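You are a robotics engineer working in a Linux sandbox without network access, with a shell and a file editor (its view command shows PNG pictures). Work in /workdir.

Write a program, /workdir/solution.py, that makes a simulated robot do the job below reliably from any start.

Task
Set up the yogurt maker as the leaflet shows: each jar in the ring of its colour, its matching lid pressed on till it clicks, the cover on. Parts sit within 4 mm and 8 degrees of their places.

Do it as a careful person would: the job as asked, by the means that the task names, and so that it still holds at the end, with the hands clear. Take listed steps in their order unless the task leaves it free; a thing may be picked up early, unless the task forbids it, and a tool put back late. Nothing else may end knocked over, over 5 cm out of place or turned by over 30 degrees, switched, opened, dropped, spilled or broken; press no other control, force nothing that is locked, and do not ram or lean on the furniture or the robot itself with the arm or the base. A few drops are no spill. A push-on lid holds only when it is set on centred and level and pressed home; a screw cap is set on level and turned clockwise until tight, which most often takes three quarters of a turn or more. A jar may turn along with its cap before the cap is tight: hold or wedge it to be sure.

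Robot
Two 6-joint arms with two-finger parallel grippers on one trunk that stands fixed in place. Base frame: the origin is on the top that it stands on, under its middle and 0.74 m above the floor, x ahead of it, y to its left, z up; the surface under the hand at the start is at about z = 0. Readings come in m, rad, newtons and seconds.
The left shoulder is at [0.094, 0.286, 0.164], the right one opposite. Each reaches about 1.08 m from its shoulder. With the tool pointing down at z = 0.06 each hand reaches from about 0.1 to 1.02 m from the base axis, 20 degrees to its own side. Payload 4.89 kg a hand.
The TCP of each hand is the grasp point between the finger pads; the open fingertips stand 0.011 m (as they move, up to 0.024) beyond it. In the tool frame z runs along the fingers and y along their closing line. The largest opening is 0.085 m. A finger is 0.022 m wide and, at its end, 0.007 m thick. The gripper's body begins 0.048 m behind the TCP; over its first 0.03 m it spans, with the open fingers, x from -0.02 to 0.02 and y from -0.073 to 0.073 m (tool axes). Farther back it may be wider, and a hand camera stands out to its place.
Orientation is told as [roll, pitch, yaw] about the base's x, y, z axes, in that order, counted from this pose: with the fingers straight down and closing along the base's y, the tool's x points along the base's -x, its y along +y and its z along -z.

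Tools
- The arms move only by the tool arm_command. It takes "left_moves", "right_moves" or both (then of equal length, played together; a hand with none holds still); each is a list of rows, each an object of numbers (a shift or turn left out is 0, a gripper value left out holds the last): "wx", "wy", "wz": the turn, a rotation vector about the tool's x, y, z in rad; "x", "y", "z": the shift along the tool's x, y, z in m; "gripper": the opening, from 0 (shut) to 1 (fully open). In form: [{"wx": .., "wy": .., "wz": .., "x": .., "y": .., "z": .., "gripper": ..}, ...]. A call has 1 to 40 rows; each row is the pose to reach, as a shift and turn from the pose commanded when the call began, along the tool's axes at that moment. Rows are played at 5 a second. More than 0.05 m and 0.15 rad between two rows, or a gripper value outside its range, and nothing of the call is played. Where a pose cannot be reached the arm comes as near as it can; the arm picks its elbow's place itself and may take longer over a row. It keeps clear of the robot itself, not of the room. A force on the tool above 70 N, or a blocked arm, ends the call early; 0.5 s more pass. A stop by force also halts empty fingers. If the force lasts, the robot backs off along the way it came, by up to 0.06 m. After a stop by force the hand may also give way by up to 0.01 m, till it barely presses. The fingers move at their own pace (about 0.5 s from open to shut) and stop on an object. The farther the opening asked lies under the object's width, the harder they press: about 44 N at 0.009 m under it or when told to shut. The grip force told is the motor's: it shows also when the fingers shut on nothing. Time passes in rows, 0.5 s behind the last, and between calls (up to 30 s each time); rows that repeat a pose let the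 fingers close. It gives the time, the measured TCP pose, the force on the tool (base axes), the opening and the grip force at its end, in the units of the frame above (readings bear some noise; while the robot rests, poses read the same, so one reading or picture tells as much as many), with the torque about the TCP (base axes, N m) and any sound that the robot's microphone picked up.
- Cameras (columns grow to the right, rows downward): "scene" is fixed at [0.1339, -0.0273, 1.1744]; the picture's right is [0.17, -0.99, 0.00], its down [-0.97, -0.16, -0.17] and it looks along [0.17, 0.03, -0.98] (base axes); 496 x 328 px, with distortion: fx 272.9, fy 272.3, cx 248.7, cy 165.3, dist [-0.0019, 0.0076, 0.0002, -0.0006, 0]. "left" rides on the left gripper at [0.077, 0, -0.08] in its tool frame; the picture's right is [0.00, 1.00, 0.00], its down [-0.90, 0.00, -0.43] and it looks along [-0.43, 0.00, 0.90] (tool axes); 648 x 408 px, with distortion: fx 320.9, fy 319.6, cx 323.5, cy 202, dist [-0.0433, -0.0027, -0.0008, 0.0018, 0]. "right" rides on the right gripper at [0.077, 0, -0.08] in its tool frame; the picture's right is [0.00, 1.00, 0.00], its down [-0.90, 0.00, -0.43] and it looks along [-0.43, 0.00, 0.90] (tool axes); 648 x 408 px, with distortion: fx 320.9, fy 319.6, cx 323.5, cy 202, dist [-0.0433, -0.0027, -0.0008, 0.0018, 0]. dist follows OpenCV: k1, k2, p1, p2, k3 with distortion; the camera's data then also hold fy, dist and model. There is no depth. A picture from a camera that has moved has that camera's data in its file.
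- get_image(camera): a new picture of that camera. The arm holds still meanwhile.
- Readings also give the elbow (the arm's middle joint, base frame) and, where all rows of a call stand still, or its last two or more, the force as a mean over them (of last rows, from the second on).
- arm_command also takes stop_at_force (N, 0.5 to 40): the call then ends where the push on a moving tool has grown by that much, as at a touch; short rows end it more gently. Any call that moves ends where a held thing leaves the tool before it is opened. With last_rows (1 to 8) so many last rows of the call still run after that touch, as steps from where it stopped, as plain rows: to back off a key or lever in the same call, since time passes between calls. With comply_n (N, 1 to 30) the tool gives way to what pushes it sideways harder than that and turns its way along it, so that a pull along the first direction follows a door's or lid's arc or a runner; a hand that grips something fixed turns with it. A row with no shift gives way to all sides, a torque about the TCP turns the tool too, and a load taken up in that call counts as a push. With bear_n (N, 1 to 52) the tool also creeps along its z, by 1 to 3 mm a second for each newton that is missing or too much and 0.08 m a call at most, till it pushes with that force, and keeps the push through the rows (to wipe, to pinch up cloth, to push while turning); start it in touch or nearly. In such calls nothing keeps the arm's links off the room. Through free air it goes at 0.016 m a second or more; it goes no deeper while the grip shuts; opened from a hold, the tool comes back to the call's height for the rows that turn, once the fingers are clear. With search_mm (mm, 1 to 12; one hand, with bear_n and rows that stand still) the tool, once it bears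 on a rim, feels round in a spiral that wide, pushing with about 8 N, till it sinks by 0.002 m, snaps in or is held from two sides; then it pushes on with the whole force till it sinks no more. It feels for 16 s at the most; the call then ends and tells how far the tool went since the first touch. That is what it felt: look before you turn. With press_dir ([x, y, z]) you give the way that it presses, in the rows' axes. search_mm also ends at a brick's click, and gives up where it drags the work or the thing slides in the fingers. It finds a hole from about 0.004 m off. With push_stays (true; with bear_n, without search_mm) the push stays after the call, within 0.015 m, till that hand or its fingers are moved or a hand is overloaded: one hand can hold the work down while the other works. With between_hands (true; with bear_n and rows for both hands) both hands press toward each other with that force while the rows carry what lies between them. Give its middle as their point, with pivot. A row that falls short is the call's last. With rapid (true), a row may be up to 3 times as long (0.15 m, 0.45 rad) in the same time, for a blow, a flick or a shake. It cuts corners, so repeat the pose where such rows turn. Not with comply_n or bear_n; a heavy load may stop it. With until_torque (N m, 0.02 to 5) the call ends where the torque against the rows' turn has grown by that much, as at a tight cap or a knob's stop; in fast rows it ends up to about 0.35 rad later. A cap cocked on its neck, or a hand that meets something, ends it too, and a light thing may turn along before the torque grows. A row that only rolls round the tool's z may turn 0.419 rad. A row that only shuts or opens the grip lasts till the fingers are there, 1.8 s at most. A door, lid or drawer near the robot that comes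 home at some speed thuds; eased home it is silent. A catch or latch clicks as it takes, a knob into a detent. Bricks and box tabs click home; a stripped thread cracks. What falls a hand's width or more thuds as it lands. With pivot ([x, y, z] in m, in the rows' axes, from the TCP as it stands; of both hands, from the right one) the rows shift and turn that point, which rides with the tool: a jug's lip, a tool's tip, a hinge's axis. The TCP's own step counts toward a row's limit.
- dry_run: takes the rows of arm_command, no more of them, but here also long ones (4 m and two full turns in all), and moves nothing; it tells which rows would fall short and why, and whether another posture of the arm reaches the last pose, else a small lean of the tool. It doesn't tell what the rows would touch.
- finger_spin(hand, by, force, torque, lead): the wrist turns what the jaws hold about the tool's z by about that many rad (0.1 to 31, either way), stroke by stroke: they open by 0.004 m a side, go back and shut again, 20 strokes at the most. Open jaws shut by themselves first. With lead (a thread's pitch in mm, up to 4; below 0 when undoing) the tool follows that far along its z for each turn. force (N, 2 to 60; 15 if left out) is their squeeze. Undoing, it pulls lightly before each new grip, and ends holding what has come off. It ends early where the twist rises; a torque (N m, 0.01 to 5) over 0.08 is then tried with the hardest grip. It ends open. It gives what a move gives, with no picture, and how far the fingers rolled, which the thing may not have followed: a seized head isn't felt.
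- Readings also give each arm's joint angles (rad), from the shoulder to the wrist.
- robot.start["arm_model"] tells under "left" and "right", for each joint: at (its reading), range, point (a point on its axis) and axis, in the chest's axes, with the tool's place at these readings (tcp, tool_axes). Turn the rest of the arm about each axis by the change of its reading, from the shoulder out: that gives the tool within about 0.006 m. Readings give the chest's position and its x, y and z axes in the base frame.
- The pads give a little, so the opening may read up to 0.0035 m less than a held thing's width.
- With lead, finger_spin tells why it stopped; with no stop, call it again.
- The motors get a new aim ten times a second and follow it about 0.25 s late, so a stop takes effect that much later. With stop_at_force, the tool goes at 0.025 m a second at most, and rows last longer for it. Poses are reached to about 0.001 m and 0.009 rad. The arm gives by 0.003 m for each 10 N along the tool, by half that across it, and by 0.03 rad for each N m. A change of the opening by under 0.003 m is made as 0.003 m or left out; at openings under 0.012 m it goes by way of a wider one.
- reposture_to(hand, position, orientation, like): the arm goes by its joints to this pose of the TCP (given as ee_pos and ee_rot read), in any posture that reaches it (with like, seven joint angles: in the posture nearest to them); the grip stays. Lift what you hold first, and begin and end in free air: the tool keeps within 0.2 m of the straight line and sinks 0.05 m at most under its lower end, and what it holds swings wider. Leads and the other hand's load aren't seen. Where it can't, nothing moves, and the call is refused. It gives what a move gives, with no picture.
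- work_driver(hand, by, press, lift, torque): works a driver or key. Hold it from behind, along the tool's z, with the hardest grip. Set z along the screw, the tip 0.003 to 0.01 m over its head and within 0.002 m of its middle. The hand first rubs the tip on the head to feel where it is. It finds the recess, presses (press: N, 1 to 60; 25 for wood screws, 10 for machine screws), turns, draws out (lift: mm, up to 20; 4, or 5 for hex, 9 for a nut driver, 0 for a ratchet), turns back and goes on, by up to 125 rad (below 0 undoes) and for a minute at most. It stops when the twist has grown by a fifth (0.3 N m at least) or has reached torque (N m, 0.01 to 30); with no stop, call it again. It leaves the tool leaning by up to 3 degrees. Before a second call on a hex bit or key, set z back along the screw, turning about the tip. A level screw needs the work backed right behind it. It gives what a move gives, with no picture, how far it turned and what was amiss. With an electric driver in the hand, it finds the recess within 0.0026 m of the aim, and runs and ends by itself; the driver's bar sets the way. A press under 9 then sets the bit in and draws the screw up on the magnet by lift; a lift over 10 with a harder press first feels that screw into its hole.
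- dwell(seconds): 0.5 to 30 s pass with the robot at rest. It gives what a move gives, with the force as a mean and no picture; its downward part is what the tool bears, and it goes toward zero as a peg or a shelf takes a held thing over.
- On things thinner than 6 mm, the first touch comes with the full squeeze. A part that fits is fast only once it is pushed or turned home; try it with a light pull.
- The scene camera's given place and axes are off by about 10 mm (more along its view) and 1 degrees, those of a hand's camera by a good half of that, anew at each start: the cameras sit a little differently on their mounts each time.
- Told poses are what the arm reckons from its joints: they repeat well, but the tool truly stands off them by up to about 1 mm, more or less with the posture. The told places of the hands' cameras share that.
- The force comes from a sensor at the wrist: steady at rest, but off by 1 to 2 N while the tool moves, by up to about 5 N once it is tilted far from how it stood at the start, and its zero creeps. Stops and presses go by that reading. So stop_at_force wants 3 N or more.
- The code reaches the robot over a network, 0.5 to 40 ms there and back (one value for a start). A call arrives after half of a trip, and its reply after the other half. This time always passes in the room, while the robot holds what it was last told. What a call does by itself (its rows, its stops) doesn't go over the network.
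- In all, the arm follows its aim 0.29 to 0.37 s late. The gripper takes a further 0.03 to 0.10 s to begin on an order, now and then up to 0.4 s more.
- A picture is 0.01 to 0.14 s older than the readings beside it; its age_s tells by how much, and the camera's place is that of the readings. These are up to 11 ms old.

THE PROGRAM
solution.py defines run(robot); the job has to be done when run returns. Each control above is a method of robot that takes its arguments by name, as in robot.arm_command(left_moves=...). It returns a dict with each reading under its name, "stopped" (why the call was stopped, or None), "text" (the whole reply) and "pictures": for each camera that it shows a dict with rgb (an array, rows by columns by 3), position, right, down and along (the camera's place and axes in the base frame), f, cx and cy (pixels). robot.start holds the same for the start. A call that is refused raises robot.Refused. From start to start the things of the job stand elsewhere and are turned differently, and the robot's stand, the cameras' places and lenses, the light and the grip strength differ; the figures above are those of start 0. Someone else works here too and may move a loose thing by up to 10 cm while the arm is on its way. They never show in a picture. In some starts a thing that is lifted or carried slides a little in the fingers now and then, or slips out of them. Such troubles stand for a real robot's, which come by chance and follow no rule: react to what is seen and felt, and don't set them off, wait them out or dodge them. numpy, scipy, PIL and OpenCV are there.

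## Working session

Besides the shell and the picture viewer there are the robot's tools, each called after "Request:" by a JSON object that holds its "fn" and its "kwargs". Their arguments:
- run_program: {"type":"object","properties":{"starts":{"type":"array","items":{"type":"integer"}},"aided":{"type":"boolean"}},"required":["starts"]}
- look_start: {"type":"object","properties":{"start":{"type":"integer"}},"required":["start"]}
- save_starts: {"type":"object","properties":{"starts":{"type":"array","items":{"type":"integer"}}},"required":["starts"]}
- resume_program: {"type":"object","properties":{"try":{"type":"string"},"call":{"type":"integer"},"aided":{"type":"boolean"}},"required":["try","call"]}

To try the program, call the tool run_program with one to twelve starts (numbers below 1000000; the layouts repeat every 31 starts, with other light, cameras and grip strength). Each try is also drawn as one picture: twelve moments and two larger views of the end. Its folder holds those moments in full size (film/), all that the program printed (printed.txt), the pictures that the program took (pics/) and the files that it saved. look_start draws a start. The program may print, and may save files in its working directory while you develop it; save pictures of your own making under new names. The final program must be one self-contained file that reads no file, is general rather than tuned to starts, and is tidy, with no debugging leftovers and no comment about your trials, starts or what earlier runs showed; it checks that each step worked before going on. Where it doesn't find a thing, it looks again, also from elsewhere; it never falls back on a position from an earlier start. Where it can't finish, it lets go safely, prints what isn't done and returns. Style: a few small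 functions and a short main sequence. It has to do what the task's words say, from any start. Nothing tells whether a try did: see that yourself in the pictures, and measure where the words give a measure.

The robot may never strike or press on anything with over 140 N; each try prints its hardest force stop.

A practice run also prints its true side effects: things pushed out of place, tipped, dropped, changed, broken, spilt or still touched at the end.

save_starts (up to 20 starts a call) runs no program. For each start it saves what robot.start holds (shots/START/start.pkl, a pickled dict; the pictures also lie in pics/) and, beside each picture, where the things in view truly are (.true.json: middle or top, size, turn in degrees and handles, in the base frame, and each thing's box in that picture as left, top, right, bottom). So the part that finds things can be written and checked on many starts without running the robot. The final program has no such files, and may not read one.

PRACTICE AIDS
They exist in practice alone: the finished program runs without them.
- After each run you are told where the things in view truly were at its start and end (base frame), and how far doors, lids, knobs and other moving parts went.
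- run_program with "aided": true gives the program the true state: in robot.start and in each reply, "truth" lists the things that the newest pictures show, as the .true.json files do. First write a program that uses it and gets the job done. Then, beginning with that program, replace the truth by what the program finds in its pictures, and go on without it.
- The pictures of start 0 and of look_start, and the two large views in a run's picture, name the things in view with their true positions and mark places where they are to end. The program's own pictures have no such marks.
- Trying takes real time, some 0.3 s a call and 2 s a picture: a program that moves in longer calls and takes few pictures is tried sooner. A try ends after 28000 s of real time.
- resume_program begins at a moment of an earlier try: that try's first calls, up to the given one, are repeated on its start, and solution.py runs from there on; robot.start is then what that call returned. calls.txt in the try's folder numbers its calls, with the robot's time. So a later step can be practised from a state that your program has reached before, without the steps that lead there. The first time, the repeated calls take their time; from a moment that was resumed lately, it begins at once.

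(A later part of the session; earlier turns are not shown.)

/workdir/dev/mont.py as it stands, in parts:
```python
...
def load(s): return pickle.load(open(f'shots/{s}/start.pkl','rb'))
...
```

View /workdir/dev/scene0.png

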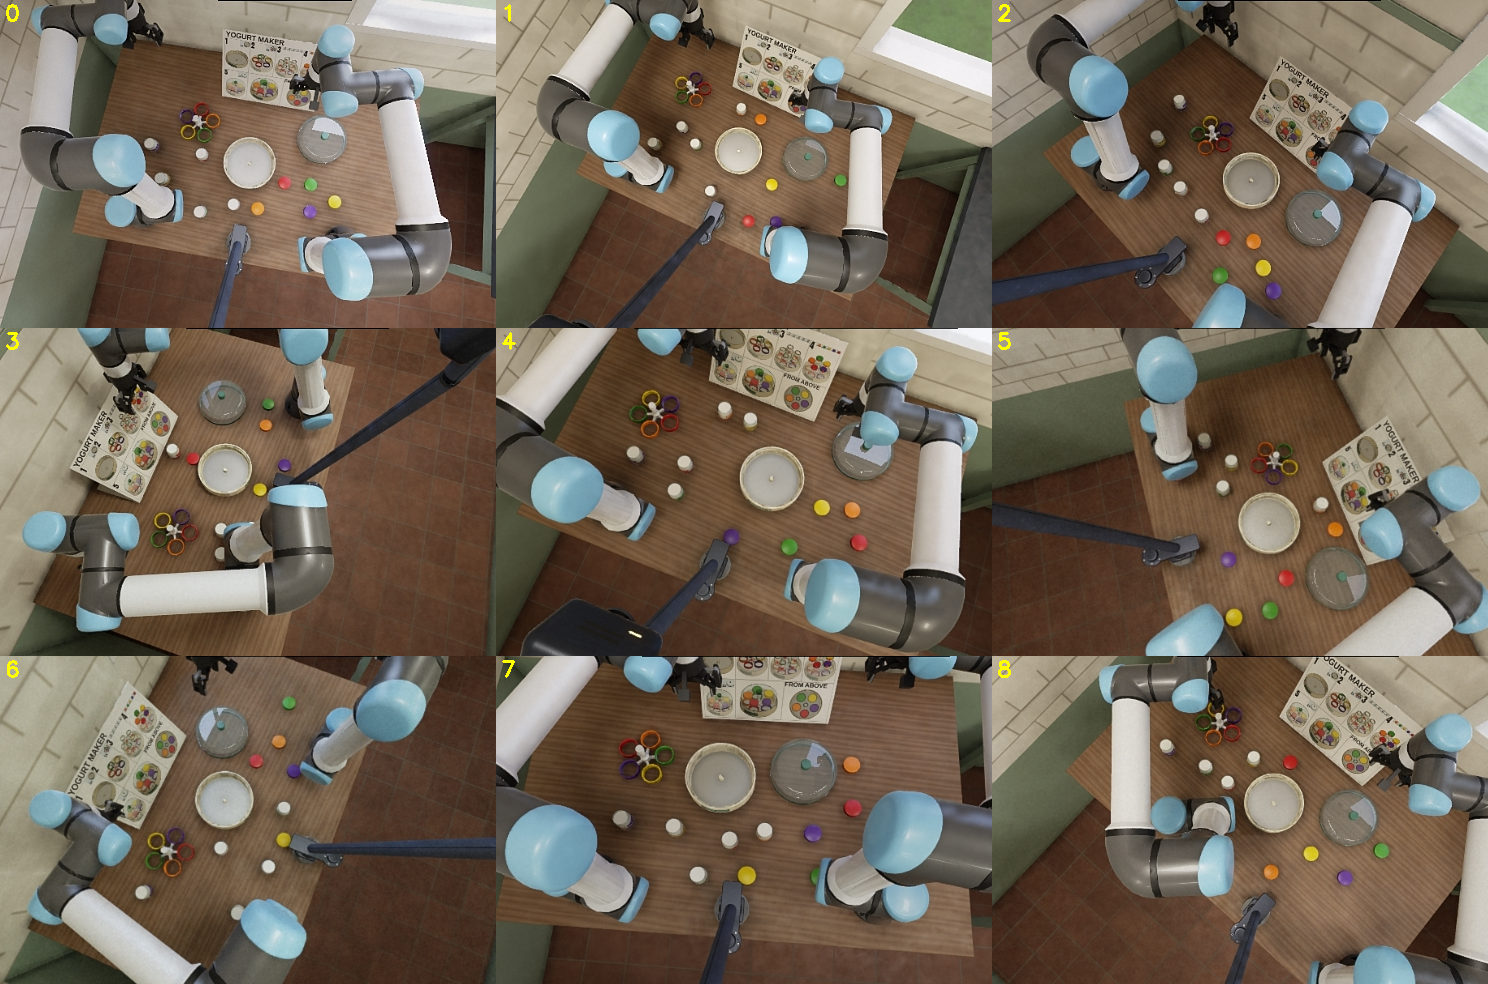

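View /workdir/dev/scene1.png

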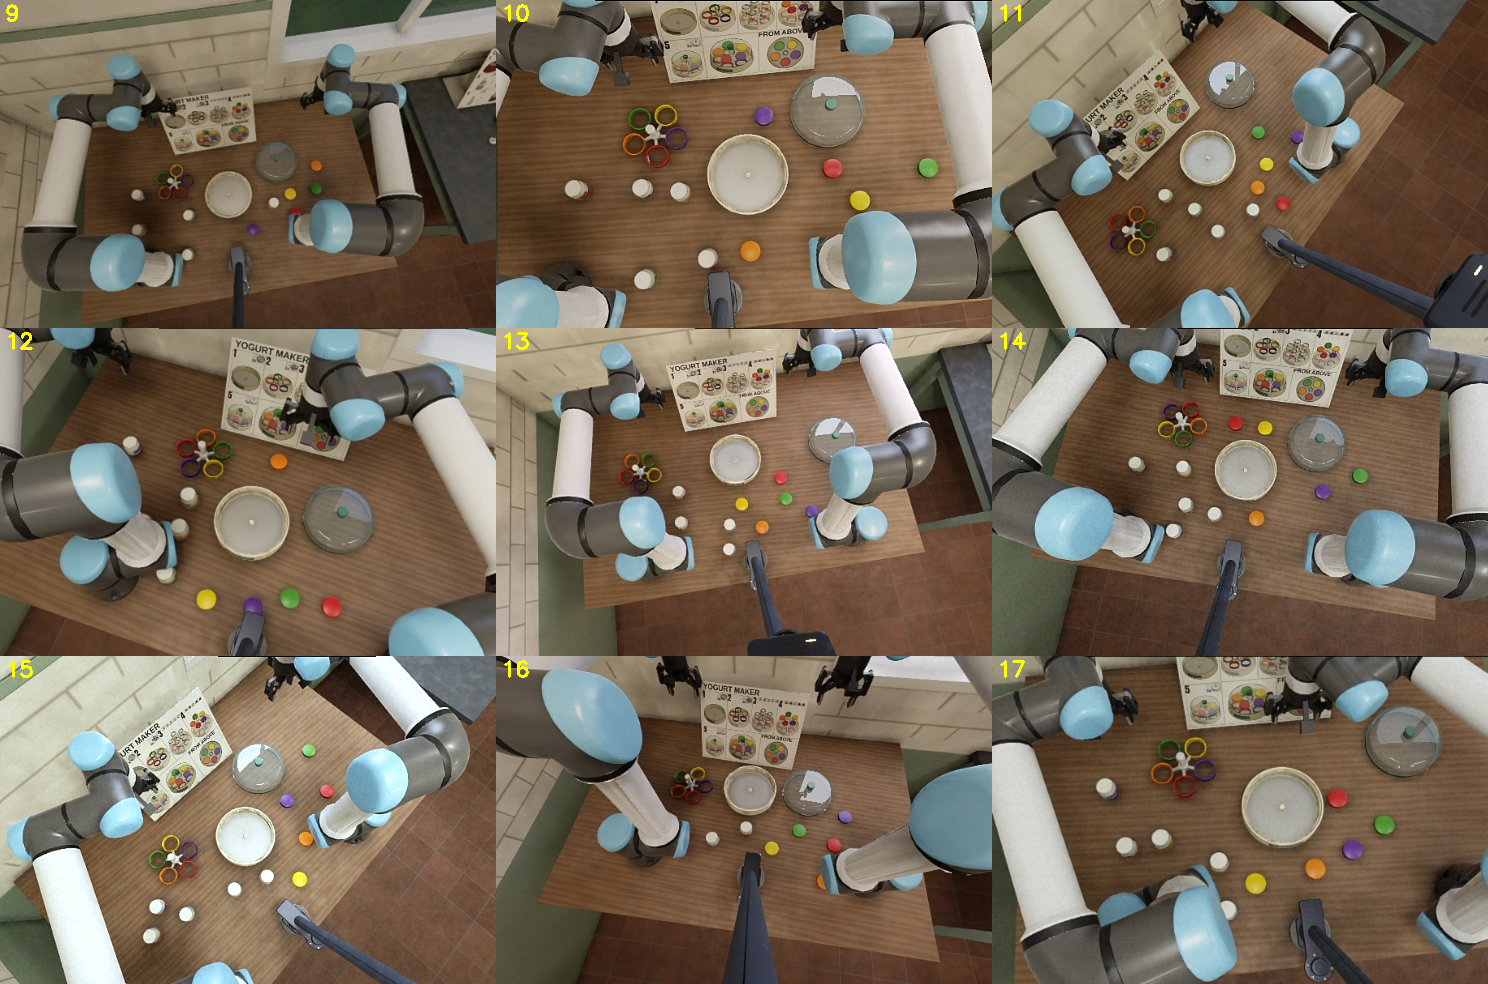

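View /workdir/dev/scene2.png

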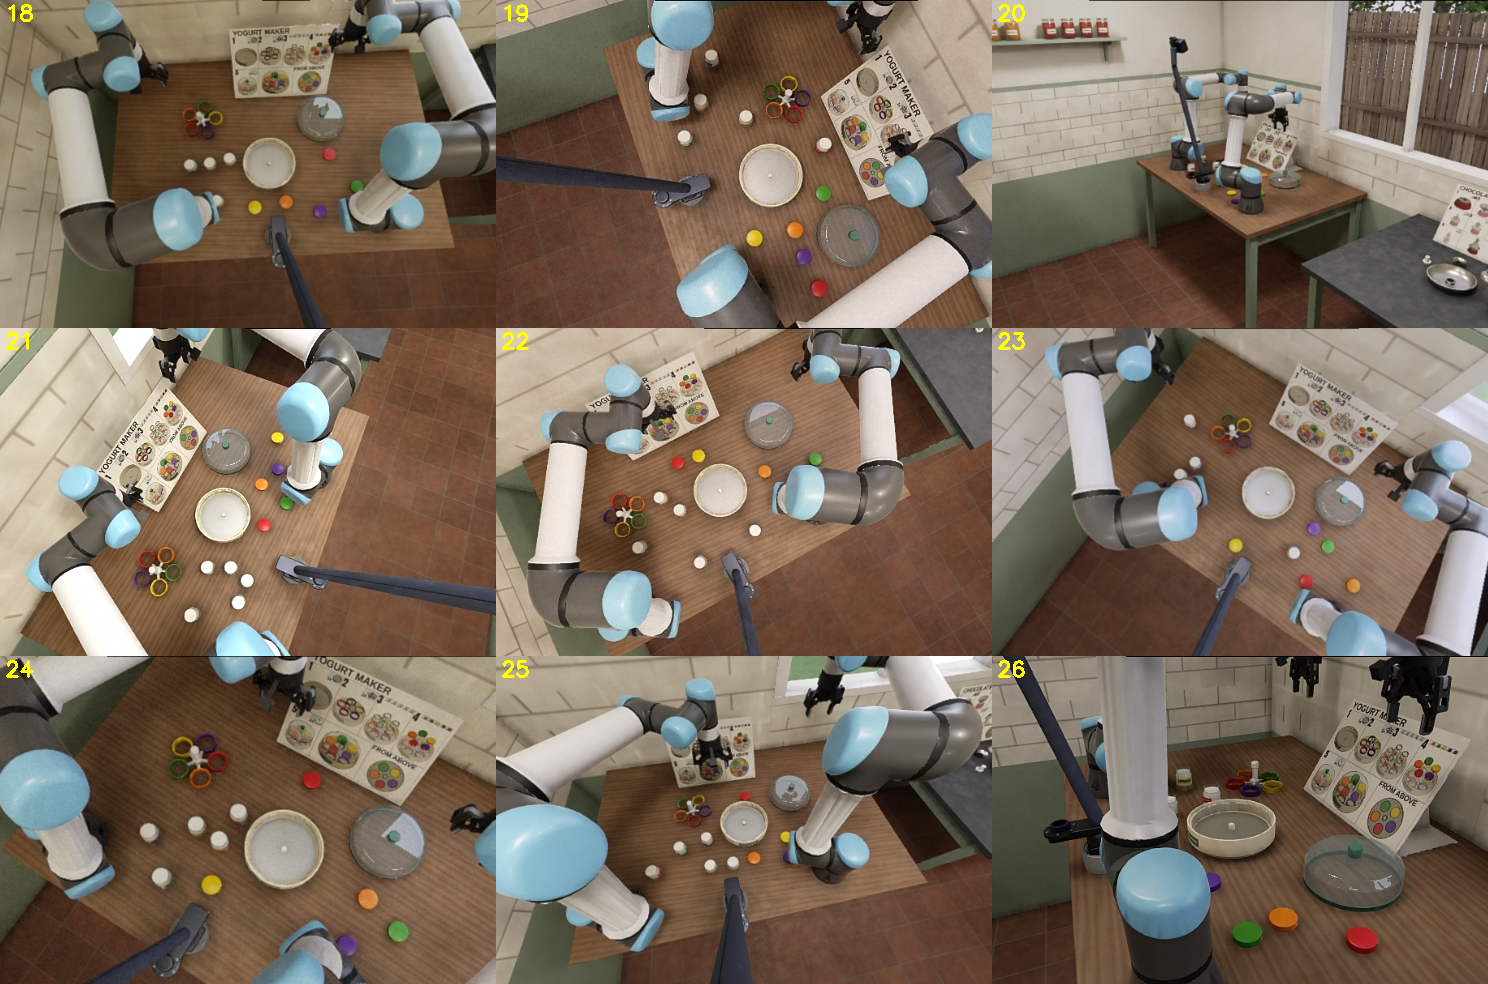

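```bash
cd /workdir; python3 - <<'E'
import pickle,numpy as np
for s in range(31):
    d=pickle.load(open(f'shots/{s}/start.pkl','rb'))
    m=d['arm_model']
    print(s,m['left']['point'][0],m['right']['point'][0],np.round(m['left']['at'],2),np.round(m['right']['at'],2), d['left_ee_rot'],d['right_ee_rot'], d['pictures']['left']['dist'], d['pictures']['right']['f'],d['pictures']['right']['cx'])
E
```

```text
0 [0.06, 0.42, 0.0] [0.06, -0.42, 0.0] [-0.25  0.22  0.    1.46  1.68  1.57 -0.25] [0.25 0.09 0.   1.53 1.61 1.57 0.25] [0.0, 0.002, 0.0] [0.0, 0.0, 0.0] [-0.0433 -0.0027 -0.0008  0.0018  0.    ] 320.9 323.5
1 [0.06, 0.42, 0.0] [0.06, -0.42, 0.0] [-0.06  0.15  0.    1.58  1.73  1.57 -0.06] [0.23 0.08 0.   1.7  1.78 1.57 0.23] [0.0, 0.0, 0.0] [0.0, 0.0, 0.0] [-0.0433 -0.0027 -0.0008  0.0018  0.    ] 320.9 323.5
2 [0.06, 0.42, 0.0] [0.06, -0.42, 0.0] [-0.16  0.21  0.    1.42  1.63  1.57 -0.16] [0.17 0.01 0.   1.68 1.69 1.57 0.17] [0.0, 0.0, 0.0] [0.0, 0.0, 0.0] [-0.0433 -0.0027 -0.0008  0.0018  0.    ] 320.9 323.5
3 [0.06, 0.42, 0.0] [0.06, -0.42, 0.0] [-0.36 -0.3   0.    1.9   1.6   1.57 -0.36] [0.45 0.3  0.   1.22 1.53 1.57 0.45] [0.0, 0.0, 0.0] [0.0, -0.002, 0.0] [-0.0433 -0.0027 -0.0008  0.0018  0.    ] 320.9 323.5
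4 [0.06, 0.42, 0.0] [0.06, -0.42, 0.0] [ 0.14 -0.03  0.    1.66  1.63  1.57  0.14] [ 0.1  -0.05  0.    1.8   1.74  1.57  0.1 ] [0.0, 0.0, 0.0] [0.0, 0.002, -0.004] [-0.0433 -0.0027 -0.0008  0.0018  0.    ] 320.9 323.5
5 [0.06, 0.42, 0.0] [0.06, -0.42, 0.0] [-0.13  0.14  0.    1.44  1.58  1.57 -0.13] [0.26 0.1  0.   1.5  1.59 1.57 0.26] [0.0, 0.0, 0.0] [0.0, 0.0, 0.0] [-0.0433 -0.0027 -0.0008  0.0018  0.    ] 320.9 323.5
6 [0.06, 0.42, 0.0] [0.06, -0.42, 0.0] [0.17 0.14 0.   1.6  1.74 1.57 0.17] [-0.13 -0.14  0.    1.81  1.68  1.57 -0.13] [0.0, 0.0, 0.0] [0.0, -0.002, 0.0] [-0.0433 -0.0027 -0.0008  0.0018  0.    ] 320.9 323.5
7 [0.06, 0.42, 0.0] [0.06, -0.42, 0.0] [0.3  0.15 0.   1.61 1.77 1.57 0.3 ] [-0.15  0.1   0.    1.63  1.74  1.57 -0.15] [0.0, 0.0, 0.0] [-0.002, -0.004, 0.002] [-0.0433 -0.0027 -0.0008  0.0018  0.    ] 320.9 323.5
8 [0.06, 0.42, 0.0] [0.06, -0.42, 0.0] [-0.76 -0.39  0.    1.96  1.57  1.57 -0.76] [0.5  0.36 0.   1.23 1.6  1.57 0.5 ] [0.0, 0.002, 0.0] [0.002, -0.002, 0.0] [-0.0433 -0.0027 -0.0008  0.0018  0.    ] 320.9 323.5
9 [0.06, 0.42, 0.0] [0.06, -0.42, 0.0] [0.16 0.17 0.   1.41 1.58 1.57 0.16] [-0.25 -0.    0.    1.7   1.7   1.57 -0.25] [0.0, 0.0, 0.0] [0.0, 0.0, 0.0] [-0.0433 -0.0027 -0.0008  0.0018  0.    ] 320.9 323.5
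10 [0.06, 0.42, 0.0] [0.06, -0.42, 0.0] [0.31 0.15 0.   1.51 1.66 1.57 0.31] [-0.07  0.07  0.    1.69  1.76  1.57 -0.07] [0.0, 0.0, 0.0] [0.0, 0.0, 0.0] [-0.0433 -0.0027 -0.0008  0.0018  0.    ] 320.9 323.5
11 [0.06, 0.42, 0.0] [0.06, -0.42, 0.0] [0.3  0.14 0.   1.4  1.53 1.57 0.3 ] [-0.16  0.17  0.    1.45  1.63  1.57 -0.16] [0.0, 0.0, 0.0] [-0.002, 0.0, 0.0] [-0.0433 -0.0027 -0.0008  0.0018  0.    ] 320.9 323.5
12 [0.06, 0.42, 0.0] [0.06, -0.42, 0.0] [-0.55 -0.07  0.    1.72  1.65  1.57 -0.55] [0.56 0.2  0.   1.39 1.59 1.57 0.56] [0.0, 0.0, 0.0] [0.0, 0.0, 0.0] [-0.0433 -0.0027 -0.0008  0.0018  0.    ] 320.9 323.5
13 [0.06, 0.42, 0.0] [0.06, -0.42, 0.0] [-0.02  0.15  0.    1.65  1.8   1.57 -0.02] [0.01 0.25 0.   1.47 1.73 1.57 0.01] [0.002, -0.002, 0.002] [0.0, 0.0, 0.002] [-0.0433 -0.0027 -0.0008  0.0018  0.    ] 320.9 323.5
14 [0.06, 0.42, 0.0] [0.06, -0.42, 0.0] [0.19 0.04 0.   1.74 1.78 1.57 0.19] [-0.06  0.02  0.    1.71  1.74  1.57 -0.06] [0.0, 0.0, 0.0] [0.0, 0.0, 0.0] [-0.0433 -0.0027 -0.0008  0.0018  0.    ] 320.9 323.5
15 [0.06, 0.42, 0.0] [0.06, -0.42, 0.0] [0.39 0.23 0.   1.32 1.55 1.57 0.38] [-0.46 -0.02  0.    1.77  1.75  1.57 -0.46] [0.0, 0.0, -0.002] [-0.002, 0.0, 0.0] [-0.0433 -0.0027 -0.0008  0.0018  0.    ] 320.9 323.5
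16 [0.06, 0.42, 0.0] [0.06, -0.42, 0.0] [-0.08  0.12  0.    1.65  1.78  1.57 -0.08] [0.19 0.02 0.   1.55 1.58 1.57 0.19] [0.0, 0.0, 0.0] [0.002, 0.002, 0.0] [-0.0433 -0.0027 -0.0008  0.0018  0.    ] 320.9 323.5
17 [0.06, 0.42, 0.0] [0.06, -0.42, 0.0] [-0.3  -0.26  0.    1.82  1.56  1.57 -0.3 ] [0.56 0.21 0.   1.55 1.76 1.57 0.56] [0.0, 0.0, 0.0] [0.0, 0.0, 0.0] [-0.0433 -0.0027 -0.0008  0.0018  0.    ] 320.9 323.5
18 [0.06, 0.42, 0.0] [0.06, -0.42, 0.0] [-0.27 -0.14  0.    1.72  1.58  1.57 -0.27] [0.01 0.25 0.   1.47 1.73 1.57 0.01] [0.0, 0.0, 0.0] [0.0, 0.0, 0.0] [-0.0433 -0.0027 -0.0008  0.0018  0.    ] 320.9 323.5
19 [0.06, 0.42, 0.0] [0.06, -0.42, 0.0] [0.11 0.26 0.   1.47 1.74 1.57 0.12] [0.21 0.04 0.   1.51 1.54 1.57 0.21] [0.0, -0.002, 0.002] [0.0, 0.001, 0.0] [-0.0433 -0.0027 -0.0008  0.0018  0.    ] 320.9 323.5
20 [0.06, 0.42, 0.0] [0.06, -0.42, 0.0] [-0.18  0.02  0.    1.54  1.55  1.57 -0.17] [0.39 0.24 0.   1.39 1.63 1.57 0.39] [0.002, 0.0, 0.0] [0.0, 0.0, 0.0] [-0.0433 -0.0027 -0.0008  0.0018  0.    ] 320.9 323.5
21 [0.06, 0.42, 0.0] [0.06, -0.42, 0.0] [0.4  0.27 0.   1.46 1.73 1.57 0.4 ] [-0.27  0.16  0.    1.41  1.57  1.57 -0.27] [0.0, 0.0, 0.0] [0.0, 0.002, 0.0] [-0.0433 -0.0027 -0.0008  0.0018  0.    ] 320.9 323.5
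22 [0.06, 0.42, 0.0] [0.06, -0.42, 0.0] [0.52 0.39 0.   1.22 1.61 1.57 0.52] [-0.61 -0.07  0.    1.89  1.81  1.57 -0.61] [0.0, 0.0, 0.002] [0.002, -0.002, 0.0] [-0.0433 -0.0027 -0.0008  0.0018  0.    ] 320.9 323.5
23 [0.06, 0.42, 0.0] [0.06, -0.42, 0.0] [-0.77 -0.3   0.    1.79  1.49  1.57 -0.77] [0.07 0.06 0.   1.71 1.77 1.57 0.07] [0.0, 0.0, 0.0] [0.002, 0.002, 0.0] [-0.0433 -0.0027 -0.0008  0.0018  0.    ] 320.9 323.5
24 [0.06, 0.42, 0.0] [0.06, -0.42, 0.0] [0.41 0.26 0.   1.36 1.61 1.57 0.41] [-0.39 -0.25  0.    1.81  1.56  1.57 -0.38] [0.0, 0.002, 0.0] [0.002, 0.0, -0.002] [-0.0433 -0.0027 -0.0008  0.0018  0.    ] 320.9 323.5
25 [0.06, 0.42, 0.0] [0.06, -0.42, 0.0] [0.58 0.23 0.   1.52 1.75 1.57 0.58] [-0.34  0.1   0.    1.46  1.56  1.57 -0.34] [0.0, 0.0, 0.0] [-0.002, 0.0, 0.0] [-0.0433 -0.0027 -0.0008  0.0018  0.    ] 320.9 323.5
26 [0.06, 0.42, 0.0] [0.06, -0.42, 0.0] [-0.13  0.32  0.    1.42  1.75  1.57 -0.13] [0.07 0.08 0.   1.54 1.62 1.57 0.07] [0.0, -0.002, 0.0] [0.0, 0.0, 0.0] [-0.0433 -0.0027 -0.0008  0.0018  0.    ] 320.9 323.5
27 [0.06, 0.42, 0.0] [0.06, -0.42, 0.0] [0.14 0.17 0.   1.61 1.78 1.57 0.14] [ 0.12 -0.03  0.    1.78  1.75  1.57  0.12] [0.0, -0.002, 0.0] [0.0, 0.0, -0.002] [-0.0433 -0.0027 -0.0008  0.0018  0.    ] 320.9 323.5
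28 [0.06, 0.42, 0.0] [0.06, -0.42, 0.0] [0.21 0.05 0.   1.65 1.7  1.57 0.22] [0.17 0.   0.   1.61 1.62 1.57 0.17] [0.0, 0.0, 0.002] [0.002, -0.002, 0.0] [-0.0433 -0.0027 -0.0008  0.0018  0.    ] 320.9 323.5
29 [0.06, 0.42, 0.0] [0.06, -0.42, 0.0] [0.32 0.17 0.   1.54 1.71 1.57 0.32] [-0.11  0.15  0.    1.49  1.64  1.57 -0.11] [0.0, 0.0, 0.0] [0.0, 0.0, 0.0] [-0.0433 -0.0027 -0.0008  0.0018  0.    ] 320.9 323.5
30 [0.06, 0.42, 0.0] [0.06, -0.42, 0.0] [-0.04  0.28  0.    1.44  1.72  1.57 -0.04] [0.21 0.05 0.   1.69 1.74 1.57 0.21] [0.0, -0.001, 0.0] [0.0, 0.0, 0.0] [-0.0433 -0.0027 -0.0008  0.0018  0.    ] 320.9 323.5
```

```bash
cd /workdir; cat > dev/lib.py <<'E'
import numpy as np, pickle
from scipy.spatial.transform import Rotation as Rot
R0=np.diag([-1.,1,-1])
def ori(roll=0,pitch=0,yaw=0): return Rot.from_euler('xyz',[roll,pitch,yaw]).as_matrix()@R0
class Bot:
    def __init__(s,robot):
        s.r=robot; s.last=robot.start; s.n=0; s.log=[]
    def pose(s,h): return np.array(s.last[h+'_ee_pos']), ori(*s.last[h+'_ee_rot'])
    def rows(s,h,p,R,step=0.045,astep=0.14,grip=None):
        p0,Q=s.pose(h)
        d=Q.T@(np.array(p)-p0); w=Rot.from_matrix(Q.T@R).as_rotvec()
        n=max(1,int(np.ceil(max(np.linalg.norm(d)/step,np.linalg.norm(w)/astep))))
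        out=[]
        for i in range(1,n+1):
            f=i/n
            r=dict(zip(('x','y','z','wx','wy','wz'),map(float,np.r_[d*f,w*f])))
            if grip is not None: r['gripper']=grip
            out.append(r)
        return out
    def go(s,h,p,R,step=0.045,astep=0.14,grip=None,hold=0,**kw):
        rows=s.rows(h,p,R,step,astep,grip); rows+= [rows[-1]]*hold
        s.last=s.r.arm_command(**{h+'_moves':rows[:40]},**kw)
        l=s.last
        print('go',h,np.round(p,4),'->',l[h+'_ee_pos'],l[h+'_ee_rot'],'F',l[h+'_force'],'op',l[h+'_opening'],l['stopped'],'t',l['time'])
        return l
    def pic(s,c,tag=''):
        r=s.r.get_image(camera=c)
        p=r['pictures'][c]
        s.log.append(dict(tag=tag,cam=c,pic=p,read={k:v for k,v in r.items() if k!='pictures'},last={k:v for k,v in s.last.items() if k!='pictures'}))
        return r
    def save(s): pickle.dump(s.log,open('log.pkl','wb'))
E
cat dev/lib.py > solution.py; cat >> solution.py <<'E'
def run(robot):
    b=Bot(robot)
    T={t['name']:t for t in robot.start['truth']}
    print(robot.start['truth'])
    r=b.go('right',[0.45,-0.35,0.35],ori())
    print(r['text']); print(r.keys(), r.get('pictures',{}).keys())
    L=T['leaflet']['centre']
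    b.go('left',[0.5,0.25,0.35],ori())
    b.go('left',[0.47,L[1],0.33],ori(0,-0.5,0)); r=b.pic('left','leaf'); print(r['text'],r.keys())
    b.go('left',[0.58,L[1]+0.1,0.3],ori(0,-0.4,0)); b.pic('left','leaf')
    b.go('left',[0.58,L[1]-0.1,0.3],ori(0,-0.4,0)); b.pic('left','leaf')
    b.go('left',[0.54,L[1]-0.1,0.2],ori(0,-0.4,0)); b.pic('left','leaf')
    b.go('left',[0.54,L[1]+0.1,0.2],ori(0,-0.4,0)); b.pic('left','leaf')
    for n,z in (('yogurt maker base',0.13),('jar carrier',0.14),('strawberry yogurt jar',0.1)):
        c=T[n]['centre']
        b.go('left',[c[0],c[1],0.2],ori())
        b.go('left',[c[0]-0.02,c[1],z],ori()); b.pic('left',n)
        b.go('left',[c[0]-0.02,c[1],0.2],ori())
    for n,z in (('dome cover',0.16),('red jar lid',0.06)):
        c=T[n]['centre']
        b.go('right',[c[0],c[1],0.2],ori())
        b.go('right',[c[0]-0.02,c[1],z],ori()); b.pic('right',n)
        b.go('right',[c[0]-0.02,c[1],0.2],ori())
    b.save()
E
```

```text
(no output)
```

Request:
{"fn": "run_program", "kwargs": {"starts": [0], "aided": true}}

```text
start 0: the program ran to its end; ended at 33 s after 32 calls; force stops 0; side effects: none; picture: runs/004_start0/film.png
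truly, at the start (base frame, m): yogurt maker base middle [0.328, 0.01, 0.029], turned -91.0 degrees; jar carrier middle [0.481, 0.264, 0.039], turned 89.0 degrees; strawberry yogurt jar middle [0.331, 0.215, 0.033], turned -102.0 degrees; blueberry yogurt jar middle [0.338, 0.438, 0.033], turned 142.0 degrees; lemon yogurt jar middle [0.201, 0.362, 0.033], turned -81.0 degrees; kiwi yogurt jar middle [0.094, 0.175, 0.033], turned -178.0 degrees; peach yogurt jar middle [0.147, 0.046, 0.033], turned -122.0 degrees; dome cover middle [0.486, -0.279, 0.043], turned -87.0 degrees; red jar lid middle [0.274, -0.151, 0.007], turned -154.0 degrees; purple jar lid middle [0.17, -0.274, 0.007], turned 87.0 degrees; yellow jar lid middle [0.229, -0.37, 0.007], turned 50.0 degrees; green jar lid middle [0.284, -0.261, 0.007], turned -4.0 degrees; orange jar lid middle [0.147, -0.055, 0.007], turned -113.0 degrees; leaflet middle [0.712, -0.026, 0.133], turned -91.0 degrees
truly, at the end (base frame, m): yogurt maker base middle [0.328, 0.01, 0.029], turned -91.0 degrees; jar carrier middle [0.481, 0.264, 0.039], turned 89.0 degrees; strawberry yogurt jar middle [0.331, 0.215, 0.033], turned -102.0 degrees; blueberry yogurt jar middle [0.338, 0.438, 0.033], turned 142.0 degrees; lemon yogurt jar middle [0.201, 0.362, 0.033], turned -81.0 degrees; kiwi yogurt jar middle [0.094, 0.175, 0.033], turned -178.0 degrees; peach yogurt jar middle [0.147, 0.046, 0.033], turned -122.0 degrees; dome cover middle [0.486, -0.279, 0.043], turned -87.0 degrees; red jar lid middle [0.274, -0.151, 0.007], turned -154.0 degrees; purple jar lid middle [0.17, -0.274, 0.007], turned 87.0 degrees; yellow jar lid middle [0.229, -0.37, 0.007], turned 50.0 degrees; green jar lid middle [0.284, -0.261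, 0.007], turned -4.0 degrees; orange jar lid middle [0.147, -0.055, 0.007], turned -113.0 degrees
0] F [0.8, 0.4, 0.0] op 0.0853 None t 3.6
go left [ 0.47  -0.026  0.33 ] -> [0.4701, -0.026, 0.3316] [-0.005, -0.496, 0.005] F [0.3, 0.6, 0.9] op 0.0853 None t 5.7
taken dict_keys(['stopped', 'text', 'taken', 'truth', 'pictures'])
go left [0.58  0.074 0.3  ] -> [0.581, 0.0738, 0.3001] [0.0, -0.401, 0.0] F [-0.9, -0.4, 1.3] op 0.0853 None t 7.3
go left [ 0.58  -0.126  0.3  ] -> [0.5797, -0.1264, 0.2993] [0.004, -0.401, 0.0] F [-0.3, 0.4, 0.7] op 0.0853 None t 9.0
go left [ 0.54  -0.126  0.2  ] -> [0.5395, -0.1261, 0.2013] [0.0, -0.405, 0.0] F [0.1, 0.4, 1.2] op 0.0853 None t 10.3
go left [0.54  0.074 0.2  ] -> [0.541, 0.0742, 0.1982] [-0.007, -0.396, 0.0] F [-0.4, -0.2, 0.8] op 0.0853 None t 12.1
go left [0.328 0.01  0.2  ] -> [0.3278, 0.0102, 0.2009] [0.007, -0.002, -0.002] F [0.5, 0.1, -0.2] op 0.0853 None t 13.8
go left [0.308 0.01  0.13 ] -> [0.3079, 0.0099, 0.1297] [-0.002, -0.002, -0.001] F [0.1, 0.0, 0.5] op 0.0853 None t 14.9
go left [0.308 0.01  0.2  ] -> [0.3079, 0.0101, 0.2003] [-0.004, -0.002, -0.001] F [-0.2, 0.5, -0.4] op 0.0853 None t 16.0
go left [0.481 0.264 0.2  ] -> [0.4803, 0.2648, 0.1989] [-0.004, 0.005, -0.001] F [-0.1, 0.1, -0.3] op 0.0853 None t 18.1
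go left [0.461 0.264 0.14 ] -> [0.4613, 0.2641, 0.14] [0.009, 0.0, 0.004] F [0.3, 0.6, 0.7] op 0.0853 None t 19.2
go left [0.461 0.264 0.2  ] -> [0.4609, 0.2639, 0.1999] [-0.002, -0.004, 0.004] F [0.1, 0.6, -0.5] op 0.0853 None t 20.3
go left [0.331 0.215 0.2  ] -> [0.331, 0.216, 0.2005] [0.002, 0.002, -0.002] F [0.9, 0.5, 0.2] op 0.0853 None t 21.8
go left [0.311 0.215 0.1  ] -> [0.3104, 0.2139, 0.101] [0.0, 0.005, -0.002] F [0.3, 0.1, 0.2] op 0.0853 None t 23.1
go left [0.311 0.215 0.2  ] -> [0.3108, 0.2156, 0.1997] [-0.002, 0.0, -0.002] F [0.3, 0.3, -0.3] op 0.0853 None t 24.5
go right [ 0.486 -0.279  0.2  ] -> [0.4855, -0.2789, 0.1998] [-0.002, 0.003, 0.0] F [0.5, 0.1, -0.1] op 0.0853 None t 26.0
go right [ 0.466 -0.279  0.16 ] -> [0.4663, -0.2791, 0.1596] [0.0, 0.0, 0.0] F [0.3, 0.1, 0.2] op 0.0853 None t 26.9
go right [ 0.466 -0.279  0.2  ] -> [0.4661, -0.2793, 0.1998] [0.0, 0.0, 0.0] F [0.8, 0.3, -0.7] op 0.0853 None t 27.8
go right [ 0.274 -0.151  0.2  ] -> [0.2734, -0.1512, 0.2001] [-0.002, -0.001, 0.0] F [0.0, -0.3, -0.6] op 0.0853 None t 29.7
go right [ 0.254 -0.151  0.06 ] -> [0.2542, -0.1505, 0.0602] [0.005, 0.0, 0.0] F [0.5, -0.4, 0.3] op 0.0853 None t 31.2
go right [ 0.254 -0.151  0.2  ] -> [0.2536, -0.1508, 0.1997] [0.0, 0.0, 0.0] F [0.3, 0.2, -0.4] op 0.0853 None t 32.7
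```

```bash
cd /workdir; ls -R runs/004_start0; head -40 runs/004_start0/printed.txt | cut -c1-400; cat runs/004_start0/calls.txt | head; python3 - <<'E'
import pickle,cv2,numpy as np,glob
f=glob.glob('runs/004_start0/**/log.pkl',recursive=True)
print(f)
L=pickle.load(open(f[0],'rb'))
ims=[l['pic']['rgb'][::-1,::-1,::-1] for l in L]
cv2.imwrite('dev/a.png',cv2.resize(ims[0],None,fx=2.4,fy=2.4,interpolation=cv2.INTER_CUBIC))
cv2.imwrite('dev/b.png',np.vstack([np.hstack(ims[1:3]),np.hstack(ims[3:5])]))
ims.append(ims[0])
cv2.imwrite('dev/c.png',np.vstack([np.hstack(ims[5:7]),np.hstack(ims[7:9]),np.hstack(ims[9:11])]))
E
```

```text
runs/004_start0:
calls.txt
film
film.png
log.pkl
pics
printed.txt
solution.py

runs/004_start0/film:
00_0s.png
01_6s.png
02_6s.png
03_12s.png
04_12s.png
05_18s.png
06_18s.png
07_23s.png
08_23s.png
09_30s.png
10_30s.png
11_33s.png

runs/004_start0/pics:
000_left.json
000_left.png
000_right.json
000_right.png
000_scene.json
000_scene.png
005_left.json
005_left.png
007_left.json
007_left.png
009_left.json
009_left.png
011_left.json
011_left.png
014_left.json
014_left.png
017_left.json
017_left.png
022_left.json
022_left.png
027_left.json
027_left.png
031_right.json
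031_right.png
036_right.json
036_right.png
[{'name': 'yogurt maker base', 'centre': [0.328, 0.01, 0.029], 'size': [0.216, 0.216, 0.058], 'yaw': -91.0, 'tilt': 0, 'foot_top_z': [0.0, 0.058]}, {'name': 'jar carrier', 'centre': [0.481, 0.264, 0.039], 'size': [0.182, 0.176, 0.078], 'yaw': 89.0, 'tilt': 0, 'foot_top_z': [0.0, 0.078]}, {'name': 'strawberry yogurt jar', 'centre': [0.331, 0.215, 0.033], 'size': [0.052, 0.052, 0.066], 'yaw': -102.0
go right [ 0.45 -0.35  0.35] -> [0.4497, -0.3494, 0.3495] [0.004, -0.002, 0.0] F [0.2, 0.1, -0.4] op 0.0853 None t 1.7
time: 1.7
left_ee_pos: [0.6577, 0.4349, 0.2949]
left_ee_rot: [0.0, 0.002, 0.0]
left_force: [-0.1, -0.2, -0.1]
left_moment: [0.04, -0.02, 0.0]
left_opening: 0.0853
left_finger_force: 0.0
left_joint angles: [-0.251, 0.22, 0.0, 1.457, 1.677, 1.571, -0.251]
left_elbow: [0.1521, 0.4361, 0.5791]
right_ee_pos: [0.4497, -0.3494, 0.3495]
right_ee_rot: [0.004, -0.002, 0.0]
right_force: [0.2, 0.1, -0.4]
right_moment: [-0.01, 0.05, 0.02]
right_opening: 0.0853
right_finger_force: 0.1
right_joint angles: [-0.169, -0.284, 0.0, 1.806, 1.522, 1.567, -0.169]
right_elbow: [-0.056, -0.393, 0.5722]
right joints allow a turn about the tool's z of: [3.142, -2.793]
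chest position: [-0.0001, 0.0, 0.1639]
chest axes: [[1.0, -0.0001, 0.0], [0.0001, 1.0, 0.0], [0.0, 0.0, 1.0]]
dict_keys(['stopped', 'text', 'time', 'left_ee_pos', 'left_ee_rot', 'left_force', 'left_moment', 'left_opening', 'left_finger_force', 'left_joint angles', 'left_elbow', 'right_ee_pos', 'right_ee_rot', 'right_force', 'right_moment', 'right_opening', 'right_finger_force', 'right_joint angles', 'right_elbow', "right joints allow a turn about the tool's z of", 'chest position', 'chest axes', 'truth', 
go left [0.5  0.25 0.35] -> [0.4993, 0.2501, 0.3496] [0.004, -0.002, 0.0] F [0.8, 0.4, 0.0] op 0.0853 None t 3.6
go left [ 0.47  -0.026  0.33 ] -> [0.4701, -0.026, 0.3316] [-0.005, -0.496, 0.005] F [0.3, 0.6, 0.9] op 0.0853 None t 5.7
taken dict_keys(['stopped', 'text', 'taken', 'truth', 'pictures'])
go left [0.58  0.074 0.3  ] -> [0.581, 0.0738, 0.3001] [0.0, -0.401, 0.0] F [-0.9, -0.4, 1.3] op 0.0853 None t 7.3
go left [ 0.58  -0.126  0.3  ] -> [0.5797, -0.1264, 0.2993] [0.004, -0.401, 0.0] F [-0.3, 0.4, 0.7] op 0.0853 None t 9.0
go left [ 0.54  -0.126  0.2  ] -> [0.5395, -0.1261, 0.2013] [0.0, -0.405, 0.0] F [0.1, 0.4, 1.2] op 0.0853 None t 10.3
go left [0.54  0.074 0.2  ] -> [0.541, 0.0742, 0.1982] [-0.007, -0.396, 0.0] F [-0.4, -0.2, 0.8] op 0.0853 None t 12.1
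go left [0.328 0.01  0.2  ] -> [0.3278, 0.0102, 0.2009] [0.007, -0.002, -0.002] F [0.5, 0.1, -0.2] op 0.0853 None t 13.8
go left [0.308 0.01  0.13 ] -> [0.3079, 0.0099, 0.1297] [-0.002, -0.002, -0.001] F [0.1, 0.0, 0.5] op 0.0853 None t 14.9
go left [0.308 0.01  0.2  ] -> [0.3079, 0.0101, 0.2003] [-0.004, -0.002, -0.001] F [-0.2, 0.5, -0.4] op 0.0853 None t 16.0
go left [0.481 0.264 0.2  ] -> [0.4803, 0.2648, 0.1989] [-0.004, 0.005, -0.001] F [-0.1, 0.1, -0.3] op 0.0853 None t 18.1
go left [0.461 0.264 0.14 ] -> [0.4613, 0.2641, 0.14] [0.009, 0.0, 0.004] F [0.3, 0.6, 0.7] op 0.0853 None t 19.2
go left [0.461 0.264 0.2  ] -> [0.4609, 0.2639, 0.1999] [-0.002, -0.004, 0.004] F [0.1, 0.6, -0.5] op 0.0853 None t 20.3
go left [0.331 0.215 0.2  ] -> [0.331, 0.216, 0.2005] [0.002, 0.002, -0.002] F [0.9, 0.5, 0.2] op 0.0853 None t 21.8
go left [0.311 0.215 0.1  ] -> [0.3104, 0.2139, 0.101] [0.0, 0.005, -0.002] F [0.3, 0.1, 0.2] op 0.0853 None t 23.1
go left [0.311 0.215 0.2  ] -> [0.3108, 0.2156, 0.1997] [-0.002, 0.0, -0.002] F [0.3, 0.3, -0.3] op 0.0853 None t 24.5
go right [ 0.486 -0.279  0.2  ] -> [0.4855, -0.2789, 0.1998] [-0.002, 0.003, 0.0] F [0.5, 0.1, -0.1] op 0.0853 None t 26.0
1 1.7 s arm_command
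2 3.6 s arm_command
3 5.7 s arm_command
4 5.8 s get_image
5 7.3 s arm_command
6 7.3 s get_image
7 9.0 s arm_command
8 9.0 s get_image
9 10.3 s arm_command
10 10.3 s get_image
['runs/004_start0/log.pkl']
```

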